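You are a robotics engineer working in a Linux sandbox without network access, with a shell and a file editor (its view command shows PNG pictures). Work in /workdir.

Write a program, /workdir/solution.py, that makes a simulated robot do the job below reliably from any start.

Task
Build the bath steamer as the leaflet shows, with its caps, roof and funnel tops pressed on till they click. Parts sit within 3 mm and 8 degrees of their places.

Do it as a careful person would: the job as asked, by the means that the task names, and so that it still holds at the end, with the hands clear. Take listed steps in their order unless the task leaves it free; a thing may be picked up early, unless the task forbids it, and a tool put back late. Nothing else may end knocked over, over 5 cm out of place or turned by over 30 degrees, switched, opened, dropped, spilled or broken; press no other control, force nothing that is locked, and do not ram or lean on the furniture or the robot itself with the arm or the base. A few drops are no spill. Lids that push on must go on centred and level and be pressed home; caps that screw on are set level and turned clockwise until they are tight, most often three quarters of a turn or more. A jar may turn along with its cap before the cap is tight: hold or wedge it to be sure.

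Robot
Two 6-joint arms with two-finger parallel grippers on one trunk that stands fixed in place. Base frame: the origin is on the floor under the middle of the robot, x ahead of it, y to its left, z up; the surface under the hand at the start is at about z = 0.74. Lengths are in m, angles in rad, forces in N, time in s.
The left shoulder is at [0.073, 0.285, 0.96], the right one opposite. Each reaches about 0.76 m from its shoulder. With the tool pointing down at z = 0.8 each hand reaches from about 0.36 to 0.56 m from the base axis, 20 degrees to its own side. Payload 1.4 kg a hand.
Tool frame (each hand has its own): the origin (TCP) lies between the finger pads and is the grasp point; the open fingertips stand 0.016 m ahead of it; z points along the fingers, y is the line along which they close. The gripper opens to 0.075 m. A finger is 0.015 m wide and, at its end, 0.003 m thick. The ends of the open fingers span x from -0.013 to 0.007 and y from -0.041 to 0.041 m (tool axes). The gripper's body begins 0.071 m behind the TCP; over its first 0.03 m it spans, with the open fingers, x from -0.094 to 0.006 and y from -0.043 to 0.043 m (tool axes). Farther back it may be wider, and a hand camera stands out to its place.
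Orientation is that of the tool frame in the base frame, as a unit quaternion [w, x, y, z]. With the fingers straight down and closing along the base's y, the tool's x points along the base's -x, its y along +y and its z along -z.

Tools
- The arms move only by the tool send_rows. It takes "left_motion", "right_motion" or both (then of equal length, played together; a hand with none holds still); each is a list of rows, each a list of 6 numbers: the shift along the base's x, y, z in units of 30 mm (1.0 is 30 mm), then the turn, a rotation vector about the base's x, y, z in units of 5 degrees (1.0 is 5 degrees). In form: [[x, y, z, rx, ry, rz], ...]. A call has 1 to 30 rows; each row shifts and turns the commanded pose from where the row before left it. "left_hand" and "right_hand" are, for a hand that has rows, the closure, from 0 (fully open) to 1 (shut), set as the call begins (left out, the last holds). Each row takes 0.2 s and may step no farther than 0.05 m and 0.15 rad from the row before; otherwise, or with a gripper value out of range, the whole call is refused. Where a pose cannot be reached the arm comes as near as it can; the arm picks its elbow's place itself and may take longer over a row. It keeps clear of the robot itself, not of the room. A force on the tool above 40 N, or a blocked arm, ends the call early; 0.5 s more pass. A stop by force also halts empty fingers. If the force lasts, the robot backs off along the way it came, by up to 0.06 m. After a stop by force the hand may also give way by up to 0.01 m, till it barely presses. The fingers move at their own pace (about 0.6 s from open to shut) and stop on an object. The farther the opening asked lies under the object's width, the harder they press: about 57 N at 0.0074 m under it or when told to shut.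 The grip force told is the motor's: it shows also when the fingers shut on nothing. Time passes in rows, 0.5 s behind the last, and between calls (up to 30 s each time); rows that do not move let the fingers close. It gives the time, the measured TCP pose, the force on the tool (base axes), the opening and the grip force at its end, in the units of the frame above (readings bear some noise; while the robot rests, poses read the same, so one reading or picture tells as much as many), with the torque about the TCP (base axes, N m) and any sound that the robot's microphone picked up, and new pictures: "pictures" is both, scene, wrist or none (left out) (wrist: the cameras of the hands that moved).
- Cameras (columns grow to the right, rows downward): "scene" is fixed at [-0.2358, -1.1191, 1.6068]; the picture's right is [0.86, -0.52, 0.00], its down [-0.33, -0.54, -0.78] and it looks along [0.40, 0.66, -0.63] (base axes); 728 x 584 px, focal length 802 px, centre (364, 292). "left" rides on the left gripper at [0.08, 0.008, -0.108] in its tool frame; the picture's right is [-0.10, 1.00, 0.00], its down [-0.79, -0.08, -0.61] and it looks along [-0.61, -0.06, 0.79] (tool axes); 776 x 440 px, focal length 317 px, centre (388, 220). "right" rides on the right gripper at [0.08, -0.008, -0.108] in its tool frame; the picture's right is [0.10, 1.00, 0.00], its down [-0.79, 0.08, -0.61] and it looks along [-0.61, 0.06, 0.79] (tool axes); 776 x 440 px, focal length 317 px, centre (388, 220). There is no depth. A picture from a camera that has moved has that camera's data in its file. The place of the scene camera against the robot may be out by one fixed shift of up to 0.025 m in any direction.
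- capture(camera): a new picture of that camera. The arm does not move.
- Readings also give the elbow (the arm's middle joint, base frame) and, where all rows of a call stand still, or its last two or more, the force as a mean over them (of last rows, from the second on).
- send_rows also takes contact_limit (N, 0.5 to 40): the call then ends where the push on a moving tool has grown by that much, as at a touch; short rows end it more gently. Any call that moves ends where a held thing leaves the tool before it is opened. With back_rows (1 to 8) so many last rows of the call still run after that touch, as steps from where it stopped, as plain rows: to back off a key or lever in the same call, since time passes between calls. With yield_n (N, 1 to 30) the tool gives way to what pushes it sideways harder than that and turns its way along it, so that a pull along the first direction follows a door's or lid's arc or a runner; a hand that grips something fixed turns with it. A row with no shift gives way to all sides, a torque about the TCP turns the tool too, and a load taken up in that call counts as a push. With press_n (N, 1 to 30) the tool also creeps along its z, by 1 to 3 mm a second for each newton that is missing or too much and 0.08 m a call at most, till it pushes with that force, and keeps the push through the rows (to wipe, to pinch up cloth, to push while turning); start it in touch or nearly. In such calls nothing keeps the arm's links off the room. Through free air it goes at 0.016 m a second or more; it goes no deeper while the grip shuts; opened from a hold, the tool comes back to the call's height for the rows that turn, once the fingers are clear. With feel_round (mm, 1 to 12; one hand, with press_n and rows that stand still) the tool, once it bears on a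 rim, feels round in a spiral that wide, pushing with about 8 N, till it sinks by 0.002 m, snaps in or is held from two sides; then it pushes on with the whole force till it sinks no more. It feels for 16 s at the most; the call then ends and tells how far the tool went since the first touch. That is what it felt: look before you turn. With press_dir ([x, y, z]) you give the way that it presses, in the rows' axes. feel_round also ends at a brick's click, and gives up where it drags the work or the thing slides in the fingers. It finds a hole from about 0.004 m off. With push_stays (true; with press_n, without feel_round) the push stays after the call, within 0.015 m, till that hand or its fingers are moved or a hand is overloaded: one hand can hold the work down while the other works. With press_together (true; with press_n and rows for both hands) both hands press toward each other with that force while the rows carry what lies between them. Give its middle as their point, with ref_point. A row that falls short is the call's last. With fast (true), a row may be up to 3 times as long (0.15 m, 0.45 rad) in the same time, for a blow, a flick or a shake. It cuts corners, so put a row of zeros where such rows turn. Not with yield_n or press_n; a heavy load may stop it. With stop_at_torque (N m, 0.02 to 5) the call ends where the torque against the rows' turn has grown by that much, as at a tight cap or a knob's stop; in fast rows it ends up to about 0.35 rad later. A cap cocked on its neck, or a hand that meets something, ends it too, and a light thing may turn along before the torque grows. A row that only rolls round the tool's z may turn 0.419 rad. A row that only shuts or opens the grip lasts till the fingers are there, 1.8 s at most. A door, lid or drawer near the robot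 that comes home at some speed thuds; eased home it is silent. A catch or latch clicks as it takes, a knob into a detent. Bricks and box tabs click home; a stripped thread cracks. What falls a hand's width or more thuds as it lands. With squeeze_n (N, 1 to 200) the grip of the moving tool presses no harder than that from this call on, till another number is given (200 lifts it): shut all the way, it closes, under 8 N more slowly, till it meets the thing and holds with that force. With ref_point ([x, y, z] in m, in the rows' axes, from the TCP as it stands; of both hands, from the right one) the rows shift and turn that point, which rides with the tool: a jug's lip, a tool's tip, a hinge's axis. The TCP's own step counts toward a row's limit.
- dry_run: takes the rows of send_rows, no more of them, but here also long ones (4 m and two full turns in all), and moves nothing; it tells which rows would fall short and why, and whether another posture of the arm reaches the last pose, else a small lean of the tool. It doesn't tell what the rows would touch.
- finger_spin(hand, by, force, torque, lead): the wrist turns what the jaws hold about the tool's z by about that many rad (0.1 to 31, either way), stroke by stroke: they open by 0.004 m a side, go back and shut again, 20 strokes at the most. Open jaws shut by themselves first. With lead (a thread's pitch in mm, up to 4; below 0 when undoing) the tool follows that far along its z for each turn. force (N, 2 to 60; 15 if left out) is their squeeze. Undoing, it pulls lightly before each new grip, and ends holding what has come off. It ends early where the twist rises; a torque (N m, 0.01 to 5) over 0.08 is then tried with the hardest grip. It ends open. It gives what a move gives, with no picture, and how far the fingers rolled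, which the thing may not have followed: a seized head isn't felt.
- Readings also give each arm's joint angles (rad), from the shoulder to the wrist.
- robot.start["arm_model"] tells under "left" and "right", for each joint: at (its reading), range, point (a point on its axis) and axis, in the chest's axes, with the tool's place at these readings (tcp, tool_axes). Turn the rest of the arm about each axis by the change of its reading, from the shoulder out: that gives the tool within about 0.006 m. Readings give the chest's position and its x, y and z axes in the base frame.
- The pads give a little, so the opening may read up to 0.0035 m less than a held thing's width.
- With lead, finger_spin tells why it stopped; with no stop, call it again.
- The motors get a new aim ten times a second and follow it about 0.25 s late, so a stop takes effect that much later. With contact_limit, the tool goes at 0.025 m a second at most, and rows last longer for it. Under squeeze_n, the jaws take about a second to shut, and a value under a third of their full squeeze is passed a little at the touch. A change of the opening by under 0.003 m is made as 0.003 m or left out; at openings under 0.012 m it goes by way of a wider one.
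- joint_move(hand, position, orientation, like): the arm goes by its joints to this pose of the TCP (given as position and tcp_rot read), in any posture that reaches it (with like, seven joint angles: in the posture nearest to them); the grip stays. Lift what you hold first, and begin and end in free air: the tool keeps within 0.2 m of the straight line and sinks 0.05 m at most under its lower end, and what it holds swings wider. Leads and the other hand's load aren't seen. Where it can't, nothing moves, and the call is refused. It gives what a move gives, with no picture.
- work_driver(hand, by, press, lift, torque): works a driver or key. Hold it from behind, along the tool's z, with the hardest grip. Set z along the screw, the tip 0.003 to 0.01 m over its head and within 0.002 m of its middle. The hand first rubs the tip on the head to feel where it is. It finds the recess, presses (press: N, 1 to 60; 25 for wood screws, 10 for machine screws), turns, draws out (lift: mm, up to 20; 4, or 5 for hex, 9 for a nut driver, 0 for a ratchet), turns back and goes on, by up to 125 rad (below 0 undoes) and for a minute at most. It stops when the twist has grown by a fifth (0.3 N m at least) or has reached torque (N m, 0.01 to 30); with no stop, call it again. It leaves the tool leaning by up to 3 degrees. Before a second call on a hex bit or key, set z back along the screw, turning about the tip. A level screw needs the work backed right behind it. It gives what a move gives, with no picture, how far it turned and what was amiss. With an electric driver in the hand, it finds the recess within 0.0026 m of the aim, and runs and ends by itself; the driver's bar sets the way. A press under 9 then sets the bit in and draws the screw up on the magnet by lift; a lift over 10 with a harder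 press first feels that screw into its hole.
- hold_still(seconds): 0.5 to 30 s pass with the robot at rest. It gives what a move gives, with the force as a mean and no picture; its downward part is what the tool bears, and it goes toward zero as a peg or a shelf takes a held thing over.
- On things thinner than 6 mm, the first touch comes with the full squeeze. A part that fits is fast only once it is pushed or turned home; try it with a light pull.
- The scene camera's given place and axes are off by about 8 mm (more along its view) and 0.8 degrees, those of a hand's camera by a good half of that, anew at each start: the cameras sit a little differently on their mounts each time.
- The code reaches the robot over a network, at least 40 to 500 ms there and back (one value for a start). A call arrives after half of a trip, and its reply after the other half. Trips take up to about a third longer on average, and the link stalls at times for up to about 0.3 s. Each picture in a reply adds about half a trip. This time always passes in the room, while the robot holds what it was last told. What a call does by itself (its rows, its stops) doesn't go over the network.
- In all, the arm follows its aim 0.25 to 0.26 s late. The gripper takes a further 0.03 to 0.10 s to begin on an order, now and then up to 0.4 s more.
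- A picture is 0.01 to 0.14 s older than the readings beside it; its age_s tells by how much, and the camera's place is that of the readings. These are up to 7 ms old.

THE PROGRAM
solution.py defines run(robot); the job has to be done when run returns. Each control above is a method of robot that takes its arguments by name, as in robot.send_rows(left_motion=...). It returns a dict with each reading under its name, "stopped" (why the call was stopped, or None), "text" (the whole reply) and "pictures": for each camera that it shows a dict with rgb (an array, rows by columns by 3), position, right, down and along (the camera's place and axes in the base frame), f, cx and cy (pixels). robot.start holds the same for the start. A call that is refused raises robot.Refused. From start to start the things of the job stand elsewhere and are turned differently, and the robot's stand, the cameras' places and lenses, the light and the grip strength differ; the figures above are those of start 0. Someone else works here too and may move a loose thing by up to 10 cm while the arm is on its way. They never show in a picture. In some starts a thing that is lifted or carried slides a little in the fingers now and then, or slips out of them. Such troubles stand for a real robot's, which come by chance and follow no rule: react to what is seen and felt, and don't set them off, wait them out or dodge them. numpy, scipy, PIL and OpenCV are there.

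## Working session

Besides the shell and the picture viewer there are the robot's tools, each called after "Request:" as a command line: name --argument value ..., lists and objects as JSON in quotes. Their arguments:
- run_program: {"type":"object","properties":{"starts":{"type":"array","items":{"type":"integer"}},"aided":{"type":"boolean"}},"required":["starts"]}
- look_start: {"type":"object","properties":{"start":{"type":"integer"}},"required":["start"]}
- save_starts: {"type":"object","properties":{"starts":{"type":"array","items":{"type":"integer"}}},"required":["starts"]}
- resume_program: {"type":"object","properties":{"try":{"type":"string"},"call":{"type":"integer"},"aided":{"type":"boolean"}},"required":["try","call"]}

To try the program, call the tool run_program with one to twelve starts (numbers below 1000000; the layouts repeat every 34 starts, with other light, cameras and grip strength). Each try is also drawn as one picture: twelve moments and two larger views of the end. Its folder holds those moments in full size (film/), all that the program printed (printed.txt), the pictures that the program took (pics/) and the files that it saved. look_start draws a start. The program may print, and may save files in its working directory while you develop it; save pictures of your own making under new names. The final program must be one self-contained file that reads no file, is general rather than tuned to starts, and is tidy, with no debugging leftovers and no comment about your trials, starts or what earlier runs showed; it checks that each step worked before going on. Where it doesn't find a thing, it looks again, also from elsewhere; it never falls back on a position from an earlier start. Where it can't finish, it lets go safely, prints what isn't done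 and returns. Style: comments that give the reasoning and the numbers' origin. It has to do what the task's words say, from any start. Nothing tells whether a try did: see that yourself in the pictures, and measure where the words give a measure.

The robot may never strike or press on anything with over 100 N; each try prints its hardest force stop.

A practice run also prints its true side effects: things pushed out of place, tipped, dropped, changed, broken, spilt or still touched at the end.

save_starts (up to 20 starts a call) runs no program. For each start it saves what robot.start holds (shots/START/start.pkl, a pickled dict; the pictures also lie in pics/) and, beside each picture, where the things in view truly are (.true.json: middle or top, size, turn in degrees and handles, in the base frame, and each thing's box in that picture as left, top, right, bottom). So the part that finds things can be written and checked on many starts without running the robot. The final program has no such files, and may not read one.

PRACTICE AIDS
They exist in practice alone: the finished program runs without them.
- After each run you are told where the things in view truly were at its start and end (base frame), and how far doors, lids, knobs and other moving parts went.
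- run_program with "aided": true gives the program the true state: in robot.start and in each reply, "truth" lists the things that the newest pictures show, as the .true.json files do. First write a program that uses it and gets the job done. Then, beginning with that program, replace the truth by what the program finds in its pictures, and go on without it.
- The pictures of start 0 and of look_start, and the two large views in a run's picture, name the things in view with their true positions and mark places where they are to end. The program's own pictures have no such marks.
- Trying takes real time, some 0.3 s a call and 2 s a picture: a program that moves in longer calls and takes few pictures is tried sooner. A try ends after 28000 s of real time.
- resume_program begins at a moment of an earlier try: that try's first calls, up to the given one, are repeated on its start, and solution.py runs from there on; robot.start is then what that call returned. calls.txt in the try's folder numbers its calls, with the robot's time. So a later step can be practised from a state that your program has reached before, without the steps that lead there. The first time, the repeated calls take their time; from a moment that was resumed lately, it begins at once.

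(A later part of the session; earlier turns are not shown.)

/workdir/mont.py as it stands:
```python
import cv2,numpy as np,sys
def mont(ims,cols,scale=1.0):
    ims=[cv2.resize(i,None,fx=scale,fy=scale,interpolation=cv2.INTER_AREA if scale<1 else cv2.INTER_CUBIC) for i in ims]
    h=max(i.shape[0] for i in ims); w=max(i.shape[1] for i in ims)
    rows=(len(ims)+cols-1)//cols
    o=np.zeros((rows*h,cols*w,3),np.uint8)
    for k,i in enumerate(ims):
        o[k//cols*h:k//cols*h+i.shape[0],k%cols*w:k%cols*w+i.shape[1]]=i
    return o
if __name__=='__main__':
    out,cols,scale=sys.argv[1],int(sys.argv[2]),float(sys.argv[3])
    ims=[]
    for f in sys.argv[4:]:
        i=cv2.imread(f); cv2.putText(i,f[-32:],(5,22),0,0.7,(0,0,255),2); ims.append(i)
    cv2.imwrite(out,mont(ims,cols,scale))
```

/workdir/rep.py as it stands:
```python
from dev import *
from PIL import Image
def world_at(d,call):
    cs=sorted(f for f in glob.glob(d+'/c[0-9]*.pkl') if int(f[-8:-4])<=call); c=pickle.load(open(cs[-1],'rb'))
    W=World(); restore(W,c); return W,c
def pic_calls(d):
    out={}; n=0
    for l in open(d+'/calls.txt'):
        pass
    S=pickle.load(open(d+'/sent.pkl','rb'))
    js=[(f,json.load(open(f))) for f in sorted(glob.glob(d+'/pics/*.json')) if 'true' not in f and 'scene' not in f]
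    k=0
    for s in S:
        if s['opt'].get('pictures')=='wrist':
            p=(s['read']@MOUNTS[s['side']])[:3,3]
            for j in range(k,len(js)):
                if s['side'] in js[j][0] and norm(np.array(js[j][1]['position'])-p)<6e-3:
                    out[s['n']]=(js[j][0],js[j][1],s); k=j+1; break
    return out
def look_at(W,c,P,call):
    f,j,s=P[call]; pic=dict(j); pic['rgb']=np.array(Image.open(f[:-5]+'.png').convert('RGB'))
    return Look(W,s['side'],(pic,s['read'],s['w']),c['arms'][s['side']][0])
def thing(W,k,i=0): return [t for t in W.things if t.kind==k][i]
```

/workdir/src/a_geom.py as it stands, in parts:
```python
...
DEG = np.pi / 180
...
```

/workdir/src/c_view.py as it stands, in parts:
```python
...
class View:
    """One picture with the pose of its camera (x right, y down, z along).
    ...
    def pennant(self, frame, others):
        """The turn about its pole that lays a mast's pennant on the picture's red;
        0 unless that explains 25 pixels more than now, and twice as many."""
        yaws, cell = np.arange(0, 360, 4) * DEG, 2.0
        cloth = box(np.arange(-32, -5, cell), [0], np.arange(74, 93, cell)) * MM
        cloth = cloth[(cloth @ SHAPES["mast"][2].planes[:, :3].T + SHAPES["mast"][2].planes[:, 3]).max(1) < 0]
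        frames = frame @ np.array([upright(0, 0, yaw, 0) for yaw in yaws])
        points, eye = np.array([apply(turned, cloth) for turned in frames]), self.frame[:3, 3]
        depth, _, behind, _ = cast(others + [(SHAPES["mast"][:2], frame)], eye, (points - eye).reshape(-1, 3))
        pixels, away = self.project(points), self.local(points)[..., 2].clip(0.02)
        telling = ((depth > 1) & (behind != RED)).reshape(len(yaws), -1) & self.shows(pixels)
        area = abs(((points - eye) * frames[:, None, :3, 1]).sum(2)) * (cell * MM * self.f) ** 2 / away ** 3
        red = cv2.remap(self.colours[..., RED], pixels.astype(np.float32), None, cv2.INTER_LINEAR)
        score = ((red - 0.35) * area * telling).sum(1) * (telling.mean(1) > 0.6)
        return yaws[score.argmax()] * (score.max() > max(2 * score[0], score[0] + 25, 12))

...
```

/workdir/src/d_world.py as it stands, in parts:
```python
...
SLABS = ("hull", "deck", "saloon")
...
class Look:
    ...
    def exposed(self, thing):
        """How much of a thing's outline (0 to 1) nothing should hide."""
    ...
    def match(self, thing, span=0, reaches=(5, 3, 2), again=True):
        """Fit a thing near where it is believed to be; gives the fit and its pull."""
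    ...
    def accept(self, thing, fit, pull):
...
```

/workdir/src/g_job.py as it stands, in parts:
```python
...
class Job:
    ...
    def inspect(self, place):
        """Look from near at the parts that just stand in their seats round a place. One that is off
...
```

View /tmp/m.jpg

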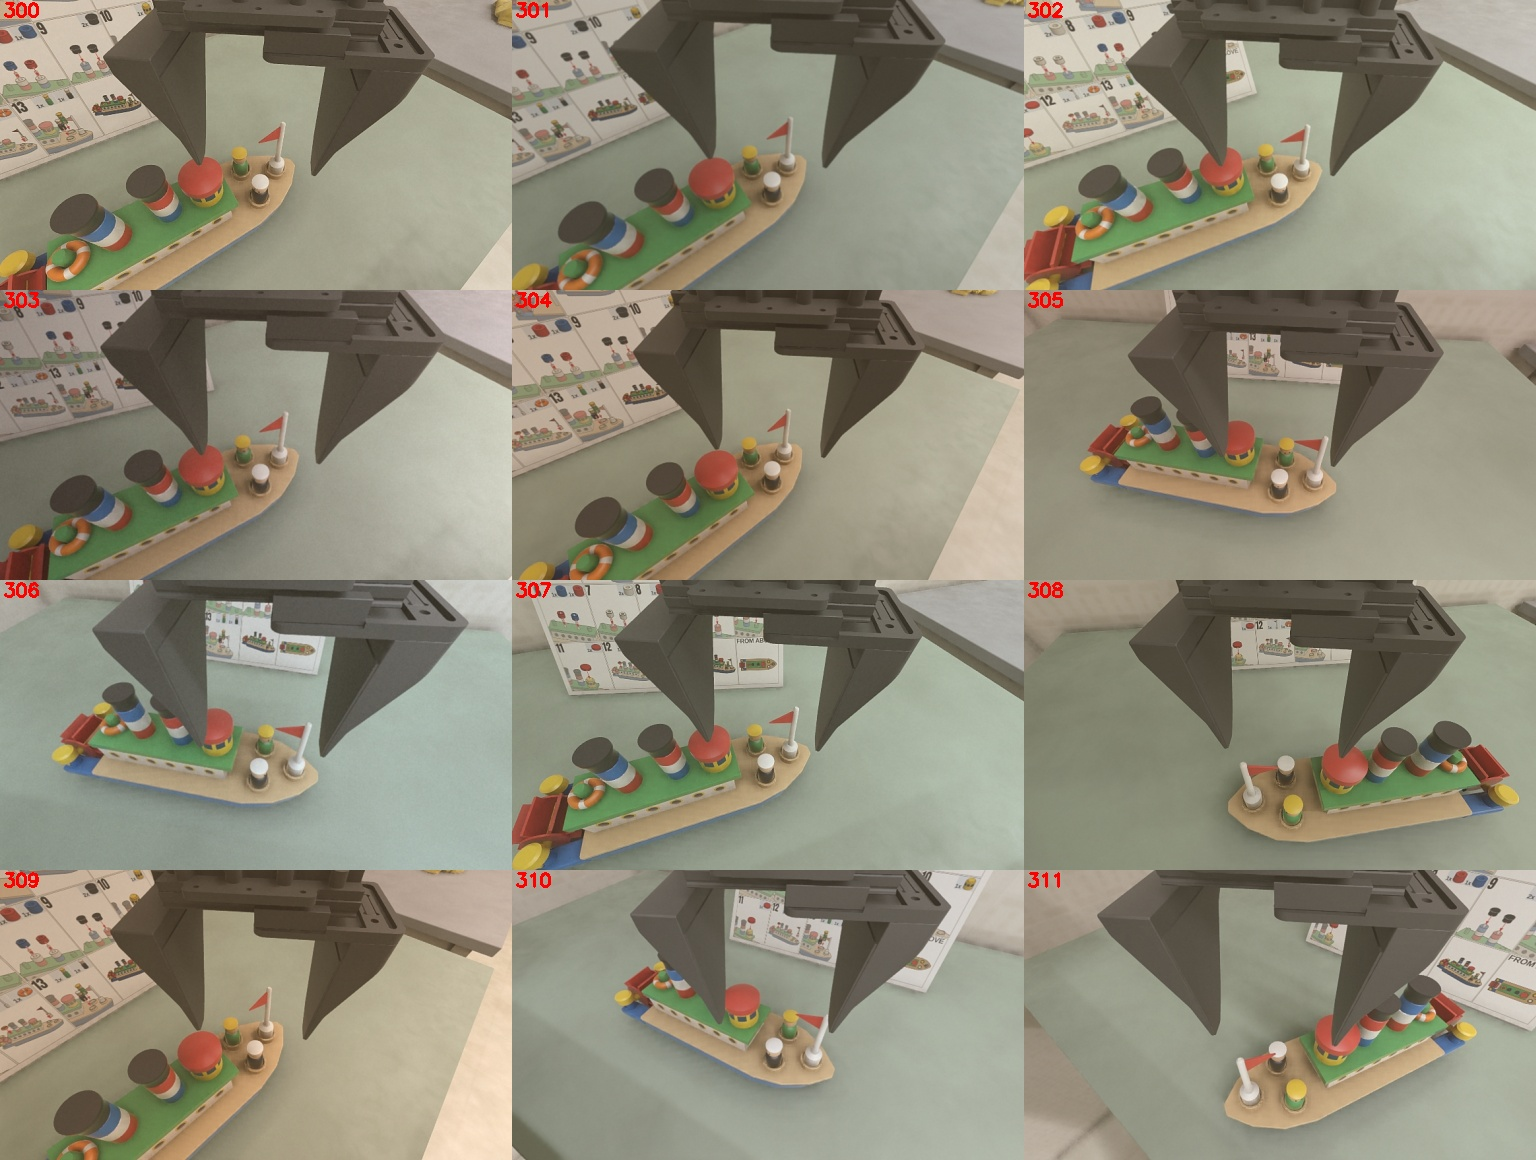

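Request:
run_program --starts '[312,313,314,315,316,317,318,319,320,321,322]'

```text
start 312: the program ran to its end; ended at 966 s after 532 calls; force stops 0; side effects: none; picture: runs/040_start312/film.png
truly, at the start (base frame, m): steamer hull middle [0.478, -0.057, 0.806], turned -87.0 degrees; paddle wheel middle [0.571, 0.211, 0.766], turned -124.0 degrees; saloon middle [0.6, 0.361, 0.755], turned -179.0 degrees; upper deck middle [0.363, 0.347, 0.753], turned -69.0 degrees; wheelhouse middle [0.37, 0.124, 0.757], turned -117.0 degrees; lifebuoy middle [0.641, 0.064, 0.745], turned -20.0 degrees; red funnel ring middle [0.623, -0.023, 0.748], turned 41.0 degrees; blue funnel ring middle [0.584, -0.333, 0.748], turned -95.0 degrees; white funnel ring middle [0.507, -0.377, 0.748], turned 24.0 degrees; white funnel ring middle [0.329, -0.379, 0.748], turned 96.0 degrees; blue funnel ring middle [0.666, -0.17, 0.748], turned 174.0 degrees; red funnel ring middle [0.555, -0.489, 0.748], turned 34.0 degrees; toy captain middle [0.342, -0.019, 0.763], turned 103.0 degrees; toy sailor middle [0.376, -0.413, 0.763], turned -121.0 degrees; mast middle [0.586, -0.118, 0.788], turned -175.0 degrees; bearing cap middle [0.346, 0.021, 0.746], turned 178.0 degrees
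truly, at the end (base frame, m): steamer hull middle [0.485, -0.053, 0.806], turned -87.0 degrees; paddle wheel middle [0.477, 0.099, 0.78], turned 93.0 degrees; saloon middle [0.484, -0.025, 0.791], turned 94.0 degrees; upper deck middle [0.484, -0.028, 0.819], turned -85.0 degrees; wheelhouse middle [0.489, -0.091, 0.832], turned -85.0 degrees; lifebuoy middle [0.477, 0.038, 0.82], turned -68.0 degrees; red funnel ring middle [0.485, -0.05, 0.855], turned 42.0 degrees; blue funnel ring middle [0.485, -0.049, 0.823], turned -70.0 degrees; white funnel ring middle [0.485, -0.049, 0.839], turned 153.0 degrees; white funnel ring middle [0.482, 0.0, 0.839], turned -142.0 degrees; blue funnel ring middle [0.481, 0.0, 0.855], turned 153.0 degrees; red funnel ring middle [0.482, 0.001, 0.823], turned 174.0 degrees; toy captain middle [0.467, -0.146, 0.799], turned 134.0 degrees; toy sailor middle [0.514, -0.143, 0.799], turned -121.0 degrees; mast middle [0.493, -0.176, 0.824], turned -87.0 degrees; bearing cap middle [0.439, 0.096, 0.792], turned -88.0 degrees

start 313: the program ran to its end; ended at 973 s after 529 calls; force stops 0; side effects: none; picture: runs/040_start313/film.png
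truly, at the start (base frame, m): steamer hull middle [0.493, -0.157, 0.806], turned -92.0 degrees; paddle wheel middle [0.485, 0.069, 0.766], turned -65.0 degrees; saloon middle [0.59, 0.139, 0.755], turned -91.0 degrees; upper deck middle [0.381, 0.149, 0.753], turned -95.0 degrees; wheelhouse middle [0.312, -0.204, 0.757], turned 6.0 degrees; lifebuoy middle [0.396, -0.13, 0.745], turned 47.0 degrees; red funnel ring middle [0.335, -0.477, 0.748], turned -47.0 degrees; blue funnel ring middle [0.398, -0.206, 0.748], turned 127.0 degrees; white funnel ring middle [0.515, -0.395, 0.748], turned 53.0 degrees; white funnel ring middle [0.683, -0.145, 0.748], turned -45.0 degrees; blue funnel ring middle [0.636, -0.417, 0.748], turned 66.0 degrees; red funnel ring middle [0.336, -0.289, 0.748], turned -36.0 degrees; toy captain middle [0.588, -0.168, 0.763], turned 151.0 degrees; toy sailor middle [0.43, -0.447, 0.763], turned -16.0 degrees; mast middle [0.562, -0.596, 0.788], turned 25.0 degrees; bearing cap middle [0.65, 0.058, 0.746], turned 14.0 degrees
truly, at the end (base frame, m): steamer hull middle [0.492, -0.155, 0.806], turned -96.0 degrees; paddle wheel middle [0.507, -0.005, 0.78], turned -96.0 degrees; saloon middle [0.495, -0.128, 0.791], turned -96.0 degrees; upper deck middle [0.494, -0.13, 0.819], turned -97.0 degrees; wheelhouse middle [0.486, -0.193, 0.832], turned 38.0 degrees; lifebuoy middle [0.504, -0.064, 0.82], turned 25.0 degrees; red funnel ring middle [0.492, -0.152, 0.855], turned 61.0 degrees; blue funnel ring middle [0.492, -0.152, 0.823], turned -144.0 degrees; white funnel ring middle [0.492, -0.152, 0.839], turned -59.0 degrees; blue funnel ring middle [0.498, -0.103, 0.855], turned -168.0 degrees; red funnel ring middle [0.498, -0.102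, 0.823], turned 86.0 degrees; toy captain middle [0.46, -0.244, 0.799], turned 60.0 degrees; toy sailor middle [0.505, -0.248, 0.799], turned -78.0 degrees; mast middle [0.479, -0.278, 0.824], turned -96.0 degrees; bearing cap middle [0.47, -0.001, 0.792], turned 14.0 degrees; funnel top middle [0.492, -0.152, 0.872], turned -25.0 degrees
Setback: the blue ring isn't where it was.
Setback: the mast isn't where it was.

start 314: the program ran to its end; ended at 1028 s after 549 calls; force stops 0; side effects: none; picture: runs/040_start314/film.png
truly, at the start (base frame, m): steamer hull middle [0.497, -0.119, 0.806], turned -83.0 degrees; paddle wheel middle [0.472, 0.109, 0.766], turned 102.0 degrees; saloon middle [0.574, 0.173, 0.755], turned -97.0 degrees; upper deck middle [0.332, 0.207, 0.753], turned 116.0 degrees; wheelhouse middle [0.384, 0.02, 0.757], turned -158.0 degrees; lifebuoy middle [0.438, -0.395, 0.745], turned 137.0 degrees; red funnel ring middle [0.651, -0.407, 0.748], turned 171.0 degrees; blue funnel ring middle [0.695, -0.094, 0.748], turned 143.0 degrees; white funnel ring middle [0.642, -0.311, 0.748], turned -6.0 degrees; white funnel ring middle [0.545, -0.398, 0.748], turned -96.0 degrees; blue funnel ring middle [0.386, -0.22, 0.748], turned -68.0 degrees; red funnel ring middle [0.59, -0.322, 0.748], turned -60.0 degrees; toy captain middle [0.395, -0.078, 0.763], turned 150.0 degrees; toy sailor middle [0.305, -0.137, 0.763], turned -33.0 degrees; mast middle [0.6, -0.466, 0.788], turned -155.0 degrees; bearing cap middle [0.392, 0.346, 0.746], turned 83.0 degrees
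truly, at the end (base frame, m): steamer hull middle [0.496, -0.119, 0.806], turned -85.0 degrees; paddle wheel middle [0.483, 0.032, 0.78], turned 95.0 degrees; saloon middle [0.494, -0.091, 0.791], turned 95.0 degrees; upper deck middle [0.494, -0.094, 0.819], turned -86.0 degrees; wheelhouse middle [0.499, -0.156, 0.832], turned -30.0 degrees; lifebuoy middle [0.489, -0.027, 0.82], turned -167.0 degrees; red funnel ring middle [0.495, -0.115, 0.855], turned 168.0 degrees; blue funnel ring middle [0.492, -0.066, 0.855], turned 149.0 degrees; white funnel ring middle [0.495, -0.116, 0.839], turned -12.0 degrees; white funnel ring middle [0.492, -0.066, 0.839], turned -44.0 degrees; blue funnel ring middle [0.495, -0.115, 0.823], turned 37.0 degrees; red funnel ring middle [0.491, -0.065, 0.823], turned 59.0 degrees; toy captain middle [0.481, -0.213, 0.799], turned 172.0 degrees; toy sailor middle [0.526, -0.209, 0.799], turned 44.0 degrees; mast middle [0.506, -0.241, 0.824], turned -86.0 degrees; bearing cap middle [0.521, 0.035, 0.792], turned 66.0 degrees
Setback: the white ring isn't where it was.

start 315: the program ran to its end; ended at 1262 s after 621 calls; force stops 0; side effects: none; picture: runs/040_start315/film.png
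truly, at the start (base frame, m): steamer hull middle [0.397, -0.253, 0.806], turned -91.0 degrees; paddle wheel middle [0.296, 0.057, 0.766], turned -176.0 degrees; saloon middle [0.492, 0.062, 0.755], turned -43.0 degrees; upper deck middle [0.331, 0.244, 0.753], turned -76.0 degrees; wheelhouse middle [0.249, -0.399, 0.757], turned -35.0 degrees; lifebuoy middle [0.311, -0.205, 0.745], turned -89.0 degrees; red funnel ring middle [0.399, -0.564, 0.748], turned -178.0 degrees; blue funnel ring middle [0.317, -0.535, 0.748], turned 161.0 degrees; white funnel ring middle [0.209, -0.54, 0.748], turned -137.0 degrees; white funnel ring middle [0.405, -0.517, 0.748], turned 69.0 degrees; blue funnel ring middle [0.507, -0.196, 0.748], turned -68.0 degrees; red funnel ring middle [0.57, -0.465, 0.748], turned -118.0 degrees; toy captain middle [0.22, -0.643, 0.763], turned 83.0 degrees; toy sailor middle [0.292, -0.153, 0.763], turned 106.0 degrees; mast middle [0.323, -0.464, 0.788], turned 77.0 degrees; bearing cap middle [0.225, 0.132, 0.746], turned 45.0 degrees
truly, at the end (base frame, m): steamer hull middle [0.406, -0.259, 0.806], turned -89.0 degrees; paddle wheel middle [0.403, -0.109, 0.78], turned -89.0 degrees; saloon middle [0.406, -0.23, 0.791], turned 91.0 degrees; upper deck middle [0.405, -0.234, 0.819], turned -87.0 degrees; wheelhouse middle [0.408, -0.296, 0.832], turned -15.0 degrees; lifebuoy middle [0.403, -0.168, 0.82], turned 96.0 degrees; red funnel ring middle [0.405, -0.207, 0.823], turned 2.0 degrees; blue funnel ring middle [0.405, -0.206, 0.855], turned -132.0 degrees; white funnel ring middle [0.406, -0.256, 0.839], turned -20.0 degrees; white funnel ring middle [0.405, -0.206, 0.839], turned -156.0 degrees; blue funnel ring middle [0.406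, -0.256, 0.823], turned -159.0 degrees; red funnel ring middle [0.406, -0.256, 0.855], turned -110.0 degrees; toy captain middle [0.384, -0.351, 0.799], turned -179.0 degrees; toy sailor middle [0.431, -0.35, 0.799], turned -150.0 degrees; mast middle [0.408, -0.382, 0.824], turned -88.0 degrees; bearing cap middle [0.365, -0.109, 0.792], turned -29.0 degrees
Setback: the white ring isn't where it was.
Setback: the blue ring slipped out of the fingers.
Setback: the captain lies too far askew in the fingers.
Setback: the right hand has met something.
Setback: the captain lies too far askew in the fingers.

start 316: the program ran to its end; ended at 1472 s after 665 calls; force stops 0; side effects: none; picture: runs/040_start316/film.png
truly, at the start (base frame, m): steamer hull middle [0.563, -0.098, 0.806], turned 41.0 degrees; paddle wheel middle [0.481, 0.292, 0.766], turned 137.0 degrees; saloon middle [0.67, 0.223, 0.755], turned -176.0 degrees; upper deck middle [0.436, 0.166, 0.753], turned 178.0 degrees; wheelhouse middle [0.434, 0.091, 0.757], turned -143.0 degrees; lifebuoy middle [0.423, -0.283, 0.745], turned -24.0 degrees; red funnel ring middle [0.367, -0.095, 0.748], turned -71.0 degrees; blue funnel ring middle [0.647, -0.445, 0.748], turned 53.0 degrees; white funnel ring middle [0.679, -0.303, 0.748], turned -126.0 degrees; white funnel ring middle [0.352, -0.188, 0.748], turned -128.0 degrees; blue funnel ring middle [0.351, -0.267, 0.748], turned 26.0 degrees; red funnel ring middle [0.421, -0.426, 0.748], turned -29.0 degrees; toy captain middle [0.332, 0.083, 0.763], turned -21.0 degrees; toy sailor middle [0.496, -0.545, 0.763], turned 55.0 degrees; mast middle [0.389, -0.354, 0.788], turned 50.0 degrees; bearing cap middle [0.393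, 0.237, 0.746], turned -162.0 degrees
truly, at the end (base frame, m): steamer hull middle [0.447, -0.005, 0.806], turned 71.0 degrees; paddle wheel middle [0.399, -0.148, 0.78], turned -108.0 degrees; saloon middle [0.438, -0.031, 0.791], turned -109.0 degrees; upper deck middle [0.439, -0.029, 0.819], turned 71.0 degrees; wheelhouse middle [0.459, 0.031, 0.832], turned -57.0 degrees; lifebuoy middle [0.417, -0.093, 0.82], turned 3.0 degrees; red funnel ring middle [0.43, -0.056, 0.823], turned -152.0 degrees; blue funnel ring middle [0.43, -0.056, 0.855], turned 148.0 degrees; white funnel ring middle [0.445, -0.008, 0.839], turned -64.0 degrees; white funnel ring middle [0.43, -0.056, 0.839], turned -32.0 degrees; blue funnel ring middle [0.445, -0.008, 0.823], turned -10.0 degrees; red funnel ring middle [0.445, -0.008, 0.855], turned -64.0 degrees; toy captain middle [0.499, 0.075, 0.799], turned 2.0 degrees; toy sailor middle [0.455, 0.089, 0.799], turned -13.0 degrees; mast middle [0.487, 0.112, 0.824], turned 72.0 degrees; bearing cap middle [0.363, -0.136, 0.792], turned -92.0 degrees

start 317: the program ran to its end; ended at 1009 s after 508 calls; force stops 0; side effects: none; picture: runs/040_start317/film.png
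truly, at the start (base frame, m): steamer hull middle [0.403, -0.158, 0.806], turned -90.0 degrees; paddle wheel middle [0.386, 0.251, 0.766], turned 135.0 degrees; saloon middle [0.704, 0.091, 0.755], turned -153.0 degrees; upper deck middle [0.271, 0.108, 0.753], turned -79.0 degrees; wheelhouse middle [0.507, -0.294, 0.757], turned -141.0 degrees; lifebuoy middle [0.526, 0.018, 0.745], turned 109.0 degrees; red funnel ring middle [0.209, -0.089, 0.748], turned 154.0 degrees; blue funnel ring middle [0.216, -0.577, 0.748], turned 169.0 degrees; white funnel ring middle [0.553, -0.089, 0.748], turned -92.0 degrees; white funnel ring middle [0.36, -0.36, 0.748], turned -104.0 degrees; blue funnel ring middle [0.321, -0.074, 0.748], turned -90.0 degrees; red funnel ring middle [0.369, -0.438, 0.748], turned 87.0 degrees; toy captain middle [0.265, -0.133, 0.763], turned 42.0 degrees; toy sailor middle [0.539, -0.199, 0.763], turned -33.0 degrees; mast middle [0.441, -0.449, 0.788], turned 135.0 degrees; bearing cap middle [0.289, 0.248, 0.746], turned 65.0 degrees
truly, at the end (base frame, m): steamer hull middle [0.403, -0.157, 0.806], turned -90.0 degrees; paddle wheel middle [0.405, -0.006, 0.78], turned 90.0 degrees; saloon middle [0.404, -0.128, 0.791], turned -90.0 degrees; upper deck middle [0.404, -0.132, 0.819], turned -90.0 degrees; wheelhouse middle [0.403, -0.196, 0.832], turned 39.0 degrees; lifebuoy middle [0.404, -0.066, 0.82], turned 1.0 degrees; red funnel ring middle [0.404, -0.154, 0.855], turned -135.0 degrees; blue funnel ring middle [0.403, -0.153, 0.823], turned -2.0 degrees; white funnel ring middle [0.404, -0.154, 0.839], turned -165.0 degrees; white funnel ring middle [0.404, -0.103, 0.839], turned 36.0 degrees; blue funnel ring middle [0.404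, -0.103, 0.855], turned -109.0 degrees; red funnel ring middle [0.404, -0.103, 0.823], turned 168.0 degrees; toy captain middle [0.38, -0.249, 0.799], turned -46.0 degrees; toy sailor middle [0.425, -0.249, 0.799], turned 80.0 degrees; mast middle [0.402, -0.279, 0.824], turned -90.0 degrees; bearing cap middle [0.442, -0.006, 0.792], turned 142.0 degrees

start 318: the program ran to its end; ended at 982 s after 505 calls; force stops 0; side effects: none; picture: runs/040_start318/film.png
truly, at the start (base frame, m): steamer hull middle [0.404, -0.191, 0.806], turned -90.0 degrees; paddle wheel middle [0.326, 0.128, 0.766], turned -143.0 degrees; saloon middle [0.369, 0.277, 0.755], turned -2.0 degrees; upper deck middle [0.499, 0.082, 0.753], turned -90.0 degrees; wheelhouse middle [0.526, -0.194, 0.757], turned 141.0 degrees; lifebuoy middle [0.499, -0.095, 0.745], turned -108.0 degrees; red funnel ring middle [0.519, -0.485, 0.748], turned 35.0 degrees; blue funnel ring middle [0.267, -0.601, 0.748], turned 66.0 degrees; white funnel ring middle [0.35, -0.422, 0.748], turned 99.0 degrees; white funnel ring middle [0.291, -0.26, 0.748], turned -74.0 degrees; blue funnel ring middle [0.308, -0.489, 0.748], turned -124.0 degrees; red funnel ring middle [0.418, -0.489, 0.748], turned -161.0 degrees; toy captain middle [0.198, -0.104, 0.763], turned -64.0 degrees; toy sailor middle [0.491, -0.413, 0.763], turned 166.0 degrees; mast middle [0.561, -0.259, 0.788], turned -116.0 degrees; bearing cap middle [0.226, 0.042, 0.746], turned -101.0 degrees
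truly, at the end (base frame, m): steamer hull middle [0.404, -0.19, 0.806], turned -90.0 degrees; paddle wheel middle [0.405, -0.039, 0.78], turned 90.0 degrees; saloon middle [0.404, -0.163, 0.791], turned -90.0 degrees; upper deck middle [0.404, -0.165, 0.819], turned -89.0 degrees; wheelhouse middle [0.406, -0.229, 0.832], turned -57.0 degrees; lifebuoy middle [0.403, -0.098, 0.82], turned -55.0 degrees; red funnel ring middle [0.405, -0.137, 0.823], turned 115.0 degrees; blue funnel ring middle [0.405, -0.187, 0.823], turned -103.0 degrees; white funnel ring middle [0.405, -0.187, 0.839], turned 22.0 degrees; white funnel ring middle [0.404, -0.137, 0.839], turned 172.0 degrees; blue funnel ring middle [0.404, -0.137, 0.855], turned -8.0 degrees; red funnel ring middle [0.405, -0.187, 0.855], turned -128.0 degrees; toy captain middle [0.38, -0.282, 0.799], turned 59.0 degrees; toy sailor middle [0.427, -0.283, 0.799], turned -117.0 degrees; mast middle [0.404, -0.314, 0.824], turned -90.0 degrees; bearing cap middle [0.367, -0.039, 0.792], turned -11.0 degrees
Setback: the cap isn't where it was.

start 319: the program ran to its end; ended at 1065 s after 523 calls; force stops 0; side effects: none; picture: runs/040_start319/film.png
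truly, at the start (base frame, m): steamer hull middle [0.412, -0.157, 0.806], turned -92.0 degrees; paddle wheel middle [0.435, 0.245, 0.766], turned 78.0 degrees; saloon middle [0.555, 0.068, 0.755], turned 86.0 degrees; upper deck middle [0.345, 0.116, 0.753], turned -159.0 degrees; wheelhouse middle [0.479, 0.072, 0.757], turned -135.0 degrees; lifebuoy middle [0.271, -0.07, 0.745], turned -38.0 degrees; red funnel ring middle [0.424, -0.526, 0.748], turned 50.0 degrees; blue funnel ring middle [0.557, -0.202, 0.748], turned 27.0 degrees; white funnel ring middle [0.294, -0.582, 0.748], turned 80.0 degrees; white funnel ring middle [0.506, -0.363, 0.748], turned 113.0 degrees; blue funnel ring middle [0.274, -0.133, 0.748], turned 31.0 degrees; red funnel ring middle [0.259, -0.433, 0.748], turned 67.0 degrees; toy captain middle [0.332, -0.438, 0.763], turned -127.0 degrees; toy sailor middle [0.231, -0.232, 0.763], turned -107.0 degrees; mast middle [0.588, -0.334, 0.788], turned 57.0 degrees; bearing cap middle [0.479, 0.143, 0.746], turned -63.0 degrees
truly, at the end (base frame, m): steamer hull middle [0.413, -0.158, 0.806], turned -92.0 degrees; paddle wheel middle [0.419, -0.007, 0.78], turned -92.0 degrees; saloon middle [0.415, -0.13, 0.791], turned 88.0 degrees; upper deck middle [0.414, -0.132, 0.819], turned -90.0 degrees; wheelhouse middle [0.413, -0.196, 0.832], turned -95.0 degrees; lifebuoy middle [0.414, -0.065, 0.82], turned 28.0 degrees; red funnel ring middle [0.414, -0.154, 0.855], turned 164.0 degrees; blue funnel ring middle [0.415, -0.104, 0.855], turned -52.0 degrees; white funnel ring middle [0.414, -0.154, 0.839], turned -110.0 degrees; white funnel ring middle [0.415, -0.104, 0.839], turned -114.0 degrees; blue funnel ring middle [0.414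, -0.155, 0.823], turned 136.0 degrees; red funnel ring middle [0.415, -0.104, 0.823], turned -114.0 degrees; toy captain middle [0.387, -0.248, 0.799], turned 4.0 degrees; toy sailor middle [0.432, -0.25, 0.799], turned -180.0 degrees; mast middle [0.408, -0.28, 0.824], turned -92.0 degrees; bearing cap middle [0.381, -0.005, 0.792], turned 45.0 degrees
Setback: the wheel isn't where it was.

start 320: the program ran to its end; ended at 1067 s after 544 calls; force stops 0; side effects: none; picture: runs/040_start320/film.png
truly, at the start (base frame, m): steamer hull middle [0.405, -0.052, 0.806], turned -94.0 degrees; paddle wheel middle [0.371, 0.379, 0.766], turned -33.0 degrees; saloon middle [0.527, 0.191, 0.755], turned 101.0 degrees; upper deck middle [0.323, 0.233, 0.753], turned -150.0 degrees; wheelhouse middle [0.25, -0.21, 0.757], turned -65.0 degrees; lifebuoy middle [0.277, 0.003, 0.745], turned -99.0 degrees; red funnel ring middle [0.464, -0.268, 0.748], turned -9.0 degrees; blue funnel ring middle [0.277, -0.13, 0.748], turned 136.0 degrees; white funnel ring middle [0.465, -0.389, 0.748], turned 42.0 degrees; white funnel ring middle [0.517, -0.364, 0.748], turned -90.0 degrees; blue funnel ring middle [0.537, -0.083, 0.748], turned -140.0 degrees; red funnel ring middle [0.271, -0.508, 0.748], turned -17.0 degrees; toy captain middle [0.512, -0.225, 0.763], turned -128.0 degrees; toy sailor middle [0.256, -0.376, 0.763], turned -84.0 degrees; mast middle [0.322, -0.365, 0.788], turned 84.0 degrees; bearing cap middle [0.44, 0.285, 0.746], turned 90.0 degrees
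truly, at the end (base frame, m): steamer hull middle [0.406, -0.05, 0.806], turned -94.0 degrees; paddle wheel middle [0.416, 0.1, 0.78], turned -94.0 degrees; saloon middle [0.408, -0.022, 0.791], turned 86.0 degrees; upper deck middle [0.408, -0.025, 0.819], turned -96.0 degrees; wheelhouse middle [0.401, -0.088, 0.832], turned -88.0 degrees; lifebuoy middle [0.414, 0.041, 0.82], turned 90.0 degrees; red funnel ring middle [0.406, -0.048, 0.855], turned 115.0 degrees; white funnel ring middle [0.405, -0.047, 0.839], turned 28.0 degrees; white funnel ring middle [0.41, 0.002, 0.839], turned 56.0 degrees; blue funnel ring middle [0.41, 0.002, 0.855], turned 154.0 degrees; red funnel ring middle [0.41, 0.003, 0.823], turned 137.0 degrees; toy captain middle [0.376, -0.14, 0.799], turned 97.0 degrees; toy sailor middle [0.422, -0.143, 0.799], turned 36.0 degrees; mast middle [0.397, -0.173, 0.824], turned -93.0 degrees; bearing cap middle [0.379, 0.103, 0.792], turned -174.0 degrees; bearing cap middle [0.455, 0.098, 0.792], turned -163.0 degrees

start 321: the program ran to its end; ended at 1029 s after 550 calls; force stops 0; side effects: none; picture: runs/040_start321/film.png
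truly, at the start (base frame, m): steamer hull middle [0.468, -0.147, 0.806], turned -94.0 degrees; paddle wheel middle [0.5, 0.096, 0.766], turned -93.0 degrees; saloon middle [0.469, 0.247, 0.755], turned 161.0 degrees; upper deck middle [0.267, 0.239, 0.753], turned -87.0 degrees; wheelhouse middle [0.317, -0.04, 0.757], turned 129.0 degrees; lifebuoy middle [0.312, -0.117, 0.745], turned -92.0 degrees; red funnel ring middle [0.331, -0.514, 0.748], turned 51.0 degrees; blue funnel ring middle [0.338, -0.437, 0.748], turned 120.0 degrees; white funnel ring middle [0.333, -0.22, 0.748], turned 87.0 degrees; white funnel ring middle [0.592, -0.449, 0.748], turned 162.0 degrees; blue funnel ring middle [0.584, -0.185, 0.748], turned -99.0 degrees; red funnel ring middle [0.273, -0.197, 0.748], turned -44.0 degrees; toy captain middle [0.464, -0.432, 0.763], turned 81.0 degrees; toy sailor middle [0.466, -0.497, 0.763], turned 65.0 degrees; mast middle [0.377, -0.378, 0.788], turned -145.0 degrees; bearing cap middle [0.305, 0.104, 0.746], turned -11.0 degrees
truly, at the end (base frame, m): steamer hull middle [0.469, -0.147, 0.806], turned -95.0 degrees; paddle wheel middle [0.483, 0.004, 0.78], turned -95.0 degrees; saloon middle [0.471, -0.118, 0.791], turned -94.0 degrees; upper deck middle [0.471, -0.122, 0.819], turned -94.0 degrees; wheelhouse middle [0.467, -0.184, 0.832], turned -97.0 degrees; lifebuoy middle [0.476, -0.055, 0.82], turned -60.0 degrees; red funnel ring middle [0.468, -0.143, 0.855], turned -113.0 degrees; white funnel ring middle [0.47, -0.144, 0.839], turned 175.0 degrees; blue funnel ring middle [0.473, -0.093, 0.855], turned -177.0 degrees; red funnel ring middle [0.473, -0.093, 0.823], turned 90.0 degrees; toy captain middle [0.438, -0.236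, 0.799], turned 108.0 degrees; toy sailor middle [0.484, -0.241, 0.799], turned 7.0 degrees; mast middle [0.458, -0.27, 0.824], turned -95.0 degrees; bearing cap middle [0.52, 0.0, 0.792], turned -81.0 degrees; bearing cap middle [0.444, 0.007, 0.792], turned -178.0 degrees; wheelhouse roof middle [0.467, -0.184, 0.851], turned -137.0 degrees
Setback: the white ring isn't where it was.

start 322: the program ran to its end; ended at 1045 s after 533 calls; force stops 0; side effects: none; picture: runs/040_start322/film.png
truly, at the start (base frame, m): steamer hull middle [0.378, -0.199, 0.806], turned -92.0 degrees; paddle wheel middle [0.63, 0.162, 0.766], turned 13.0 degrees; saloon middle [0.485, 0.192, 0.755], turned -84.0 degrees; upper deck middle [0.314, 0.19, 0.753], turned -23.0 degrees; wheelhouse middle [0.225, -0.039, 0.757], turned -68.0 degrees; lifebuoy middle [0.38, 0.072, 0.745], turned -120.0 degrees; red funnel ring middle [0.22, -0.434, 0.748], turned -74.0 degrees; blue funnel ring middle [0.312, -0.537, 0.748], turned -91.0 degrees; white funnel ring middle [0.475, -0.345, 0.748], turned 127.0 degrees; white funnel ring middle [0.566, -0.397, 0.748], turned -96.0 degrees; blue funnel ring middle [0.208, -0.358, 0.748], turned -74.0 degrees; red funnel ring middle [0.525, -0.256, 0.748], turned 152.0 degrees; toy captain middle [0.277, -0.313, 0.763], turned -88.0 degrees; toy sailor middle [0.364, -0.512, 0.763], turned -60.0 degrees; mast middle [0.435, -0.569, 0.788], turned 28.0 degrees; bearing cap middle [0.318, 0.029, 0.746], turned -37.0 degrees
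truly, at the end (base frame, m): steamer hull middle [0.377, -0.198, 0.806], turned -92.0 degrees; saloon middle [0.379, -0.171, 0.791], turned -92.0 degrees; upper deck middle [0.379, -0.173, 0.819], turned -93.0 degrees; wheelhouse middle [0.376, -0.236, 0.832], turned 178.0 degrees; lifebuoy middle [0.382, -0.106, 0.82], turned 16.0 degrees; red funnel ring middle [0.378, -0.195, 0.855], turned -28.0 degrees; blue funnel ring middle [0.379, -0.145, 0.855], turned 166.0 degrees; toy captain middle [0.351, -0.289, 0.799], turned -32.0 degrees; toy sailor middle [0.397, -0.291, 0.799], turned 82.0 degrees; mast middle [0.373, -0.322, 0.824], turned -92.0 degrees; bearing cap middle [0.421, -0.049, 0.792], turned -128.0 degrees; wheelhouse roof middle [0.376, -0.236, 0.851], turned 162.0 degrees; funnel top middle [0.378, -0.195, 0.872], turned 140.0 degrees
Setback: the cap isn't where it was.
```

```bash
cd /workdir && python3 - <<'E'
import glob,cv2,numpy as np,json
fs=sorted(glob.glob('runs/040_start315/pics/*_right.png')+glob.glob('runs/040_start315/pics/*_left.png'))
print(len(fs)); ims=[]
for f in fs[-30:-5]:
    im=cv2.imread(f)[::-1,::-1][60:440,138:638]; im=cv2.resize(im,None,fx=.62,fy=.62,interpolation=cv2.INTER_AREA)
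    cv2.putText(im,f.split('/')[-1][:3],(3,16),0,.6,(0,0,255),2); ims.append(im)
cv2.imwrite('/tmp/m.jpg',np.vstack([np.hstack(ims[i:i+5]) for i in range(0,len(ims),5)]))
E
```

```text
180
```

View /tmp/m.jpg

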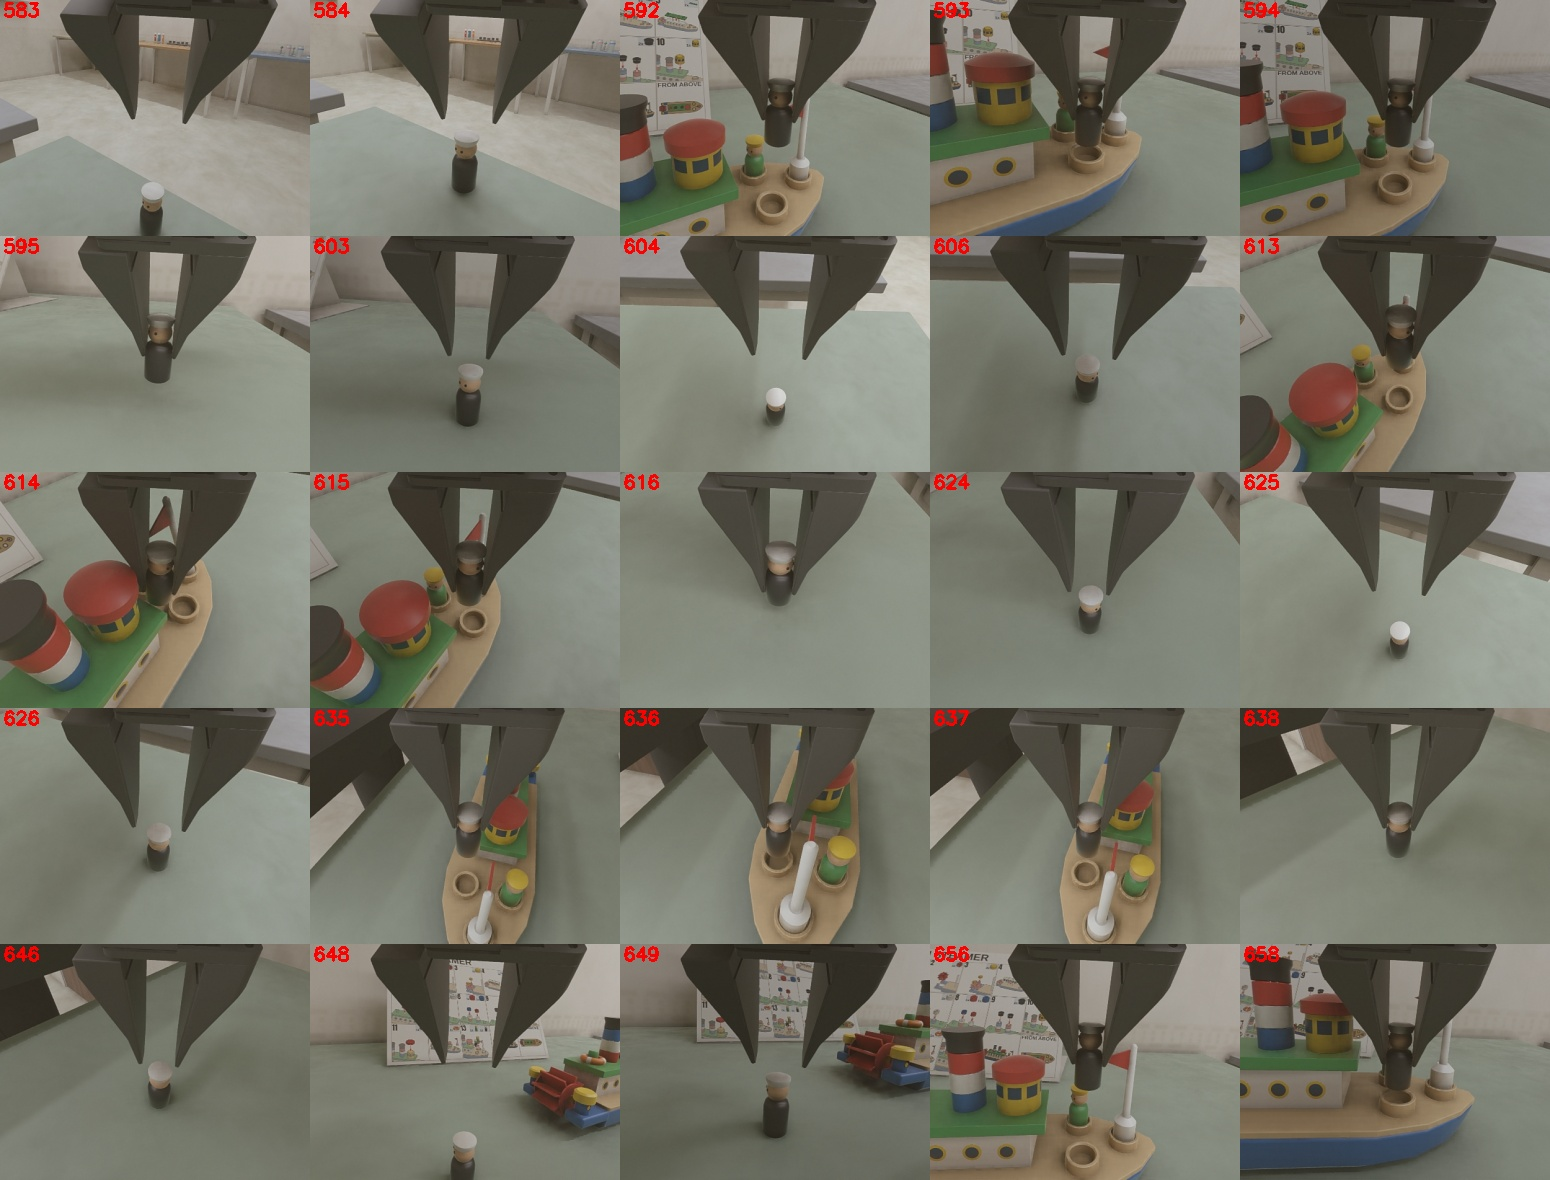

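```bash
cd /workdir && for d in runs/03[2347]_*; do t=$(sed -n '/^inspect mast/,$p' $d/log.txt | grep -E "TURNED|askew" | sed 's/TURNED //; s/\.00//' | cut -c1-40 | paste -s -d' '); [ -n "$t" ] && echo -n "${d#runs/}: $t; "; done; echo; ls runs/040_start315/pics/*.png | xargs -n1 basename | sed 's/.png//; s/_right/r/; s/_left/l/' | paste -s -d' '; cat runs/040_start315/pics/592_right.json; cat dev.py | head -30
```

```text
032_start66: 24; 032_start77: 32 332; 032_start79: 36; 032_start80: 8; 032_start82: 8; 033_start84: 16; 033_start88: 20; 033_start89: 24 24 24 344; 033_start92: 4; 033_start95: 24; 034_start204: 32 344; 034_start207: 32; 034_start208: 340 336 28; 034_start96: 8; 037_start213: 36 340; 037_start220: 12 4; 037_start92: 24; 
000l 000r 000_scene 001r 002l 004r 006r 007r 009r 010r 012r 013r 015r 016r 018r 021l 022l 024l 025l 027l 028l 030l 033r 034r 043r 044r 055r 058r 059r 061r 069r 070r 086r 087r 089r 096r 098r 111r 113l 115l 122l 131l 134r 135r 143r 144r 155r 158r 162l 163l 170l 179l 181r 183r 190r 191r 202r 205r 206r 208r 216r 217r 228r 231r 232r 234r 241r 242r 253r 256r 258r 259r 268r 269r 284r 287r 288r 289r 290r 291r 292r 294r 295r 303r 304r 315r 318r 321r 322r 330r 331r 332r 333r 340r 341r 352r 355r 356r 357r 364r 365r 376r 379r 380r 381r 388r 389r 404r 405r 406r 413r 414r 437r 439r 440r 448r 449r 458r 461r 462r 463r 470r 472r 486r 487r 488r 496r 497r 511r 515r 516r 517r 518r 519r 520r 529r 530r 544r 547r 548r 549r 550r 552r 553r 561r 562r 575r 578r 579r 580r 582r 583r 584r 592r 593r 594r 595r 603r 604r 606r 613r 614r 615r 616r 624r 625r 626r 635r 636r 637r 638r 646r 648r 649r 656r 658r 667r 670r 671r 672r 673r
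{"position": [0.2623, -0.2836, 0.9238], "right": [0.4211, 0.903, -0.0847], "down": [0.3481, -0.0747, 0.9345], "along": [0.8375, -0.4229, -0.3459], "f": 316.8, "cx": 388.0, "cy": 220.0, "age_s": 0.045}import glob,pickle,time,json,sys,os
for f in sorted(glob.glob('/workdir/src/[a-y]_*.py')): exec(compile(open(f).read(),f,'exec'))
from mont import mont
np.set_printoptions(precision=3,suppress=True,linewidth=200)
K6=np.r_[[1e3]*3,[57.3]*3]
NAMES={'steamer hull':'hull','paddle wheel':'wheel','saloon':'saloon','upper deck':'deck','wheelhouse':'wheelhouse','lifebuoy':'lifebuoy','red funnel ring':'red ring','blue funnel ring':'blue ring','white funnel ring':'white ring','toy captain':'captain','toy sailor':'sailor','mast':'mast','bearing cap':'cap','wheelhouse roof':'roof','funnel top':'funnel top'}
def truepose(t):
    n=NAMES[t['name']]; T=upright(*t['centre'][:2],t['yaw']*DEG)@rests(n)[0]
    if n=='mast': T=T@pose((.010,0,0))
    if n=='deck': T=T@pose((-.0021,0,0))
    return n,T
```

Request:
save_starts --starts '[315]'

```text
shots/315: start.pkl, pics/000_scene.true.json, pics/000_right.true.json, pics/000_left.true.json
```

```bash
cd /workdir && cat > t55.py <<'E'
from rep import *
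import dev,re,inspect,textwrap; dev.QUIET[0]=True
src=textwrap.dedent(inspect.getsource(View.pennant)).replace("    return yaws[","    self.dbg=(((red-.35)*area*telling).sum(1),telling.mean(1),(area*telling).sum(1),(red*area*(depth>1).reshape(len(yaws),-1)).sum(1)); return yaws[")
ns=dict(dev.__dict__); exec(src,ns); raw=ns['pennant']; OUT=[]
def pen(s,f,o):
    t=raw(s,f,o)
    if t:
        k=int(round(t/DEG/4)); r,m,a,allred=s.dbg; OUT.append('%d:%d now %.0f/%.0f t%.2f red%.0f new %.0f/%.0f t%.2f'%(N,t/DEG,r[0],a[0],m[0],allred[0],r[k],a[k],m[k]))
    return 0
View.pennant=pen
for d in sys.argv[1:]:
    d='runs/'+d; P=pic_calls(d); OUT.clear()
    cs=[int(f[-8:-4]) for f in sorted(glob.glob(d+'/c[0-9]*.pkl'))]
    for a,b in zip(cs,cs[1:]+[9999]):
        W,c=world_at(d,a)
        if not thing(W,'mast').seat: continue
        for N in P:
            if a<N<=b:
                K=look_at(W,c,P,N)
                for t in (W.hull,thing(W,'deck'),thing(W,'roof'),thing(W,'mast')):
                    if K.exposed(t)>(.08 if t.kind in SLABS else .4):
                        f,p=K.match(t)
                        if f.share>.5: K.accept(t,f,p)
    print(d[5:],'; '.join(OUT),flush=True)
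E
timeout 570 python3 t55.py 032_start66 032_start77 032_start79 033_start88 033_start89 033_start95 034_start204 034_start207 034_start208 037_start213 037_start220 037_start92 | cut -c1-330
```

```text
032_start66 490:24 now 133/374 t0.60 red264 new 176/354 t0.75
032_start77 522:32 now 3/301 t0.47 red108 new 100/249 t0.78
032_start79 487:36 now 51/186 t0.30 red117 new 48/167 t0.70
033_start88 
033_start89 637:32 now 57/287 t0.43 red158 new 116/255 t0.68; 646:40 now 2/269 t0.40 red96 new 57/207 t0.73
033_start95 
034_start204 512:32 now -10/264 t0.43 red82 new 93/203 t0.70; 525:344 now 251/419 t0.60 red398 new 220/551 t0.73
034_start207 508:36 now 82/232 t0.35 red163 new 115/275 t0.82
034_start208 635:344 now 429/660 t0.50 red659 new 205/675 t0.63; 636:336 now 1587/2442 t0.40 red2441 new 936/2503 t0.62
037_start213 510:36 now -5/207 t0.40 red67 new 63/174 t0.80; 523:340 now 228/382 t0.60 red362 new 123/453 t0.65
037_start220 
037_start92 514:28 now 92/390 t0.60 red228 new 157/329 t0.78
```

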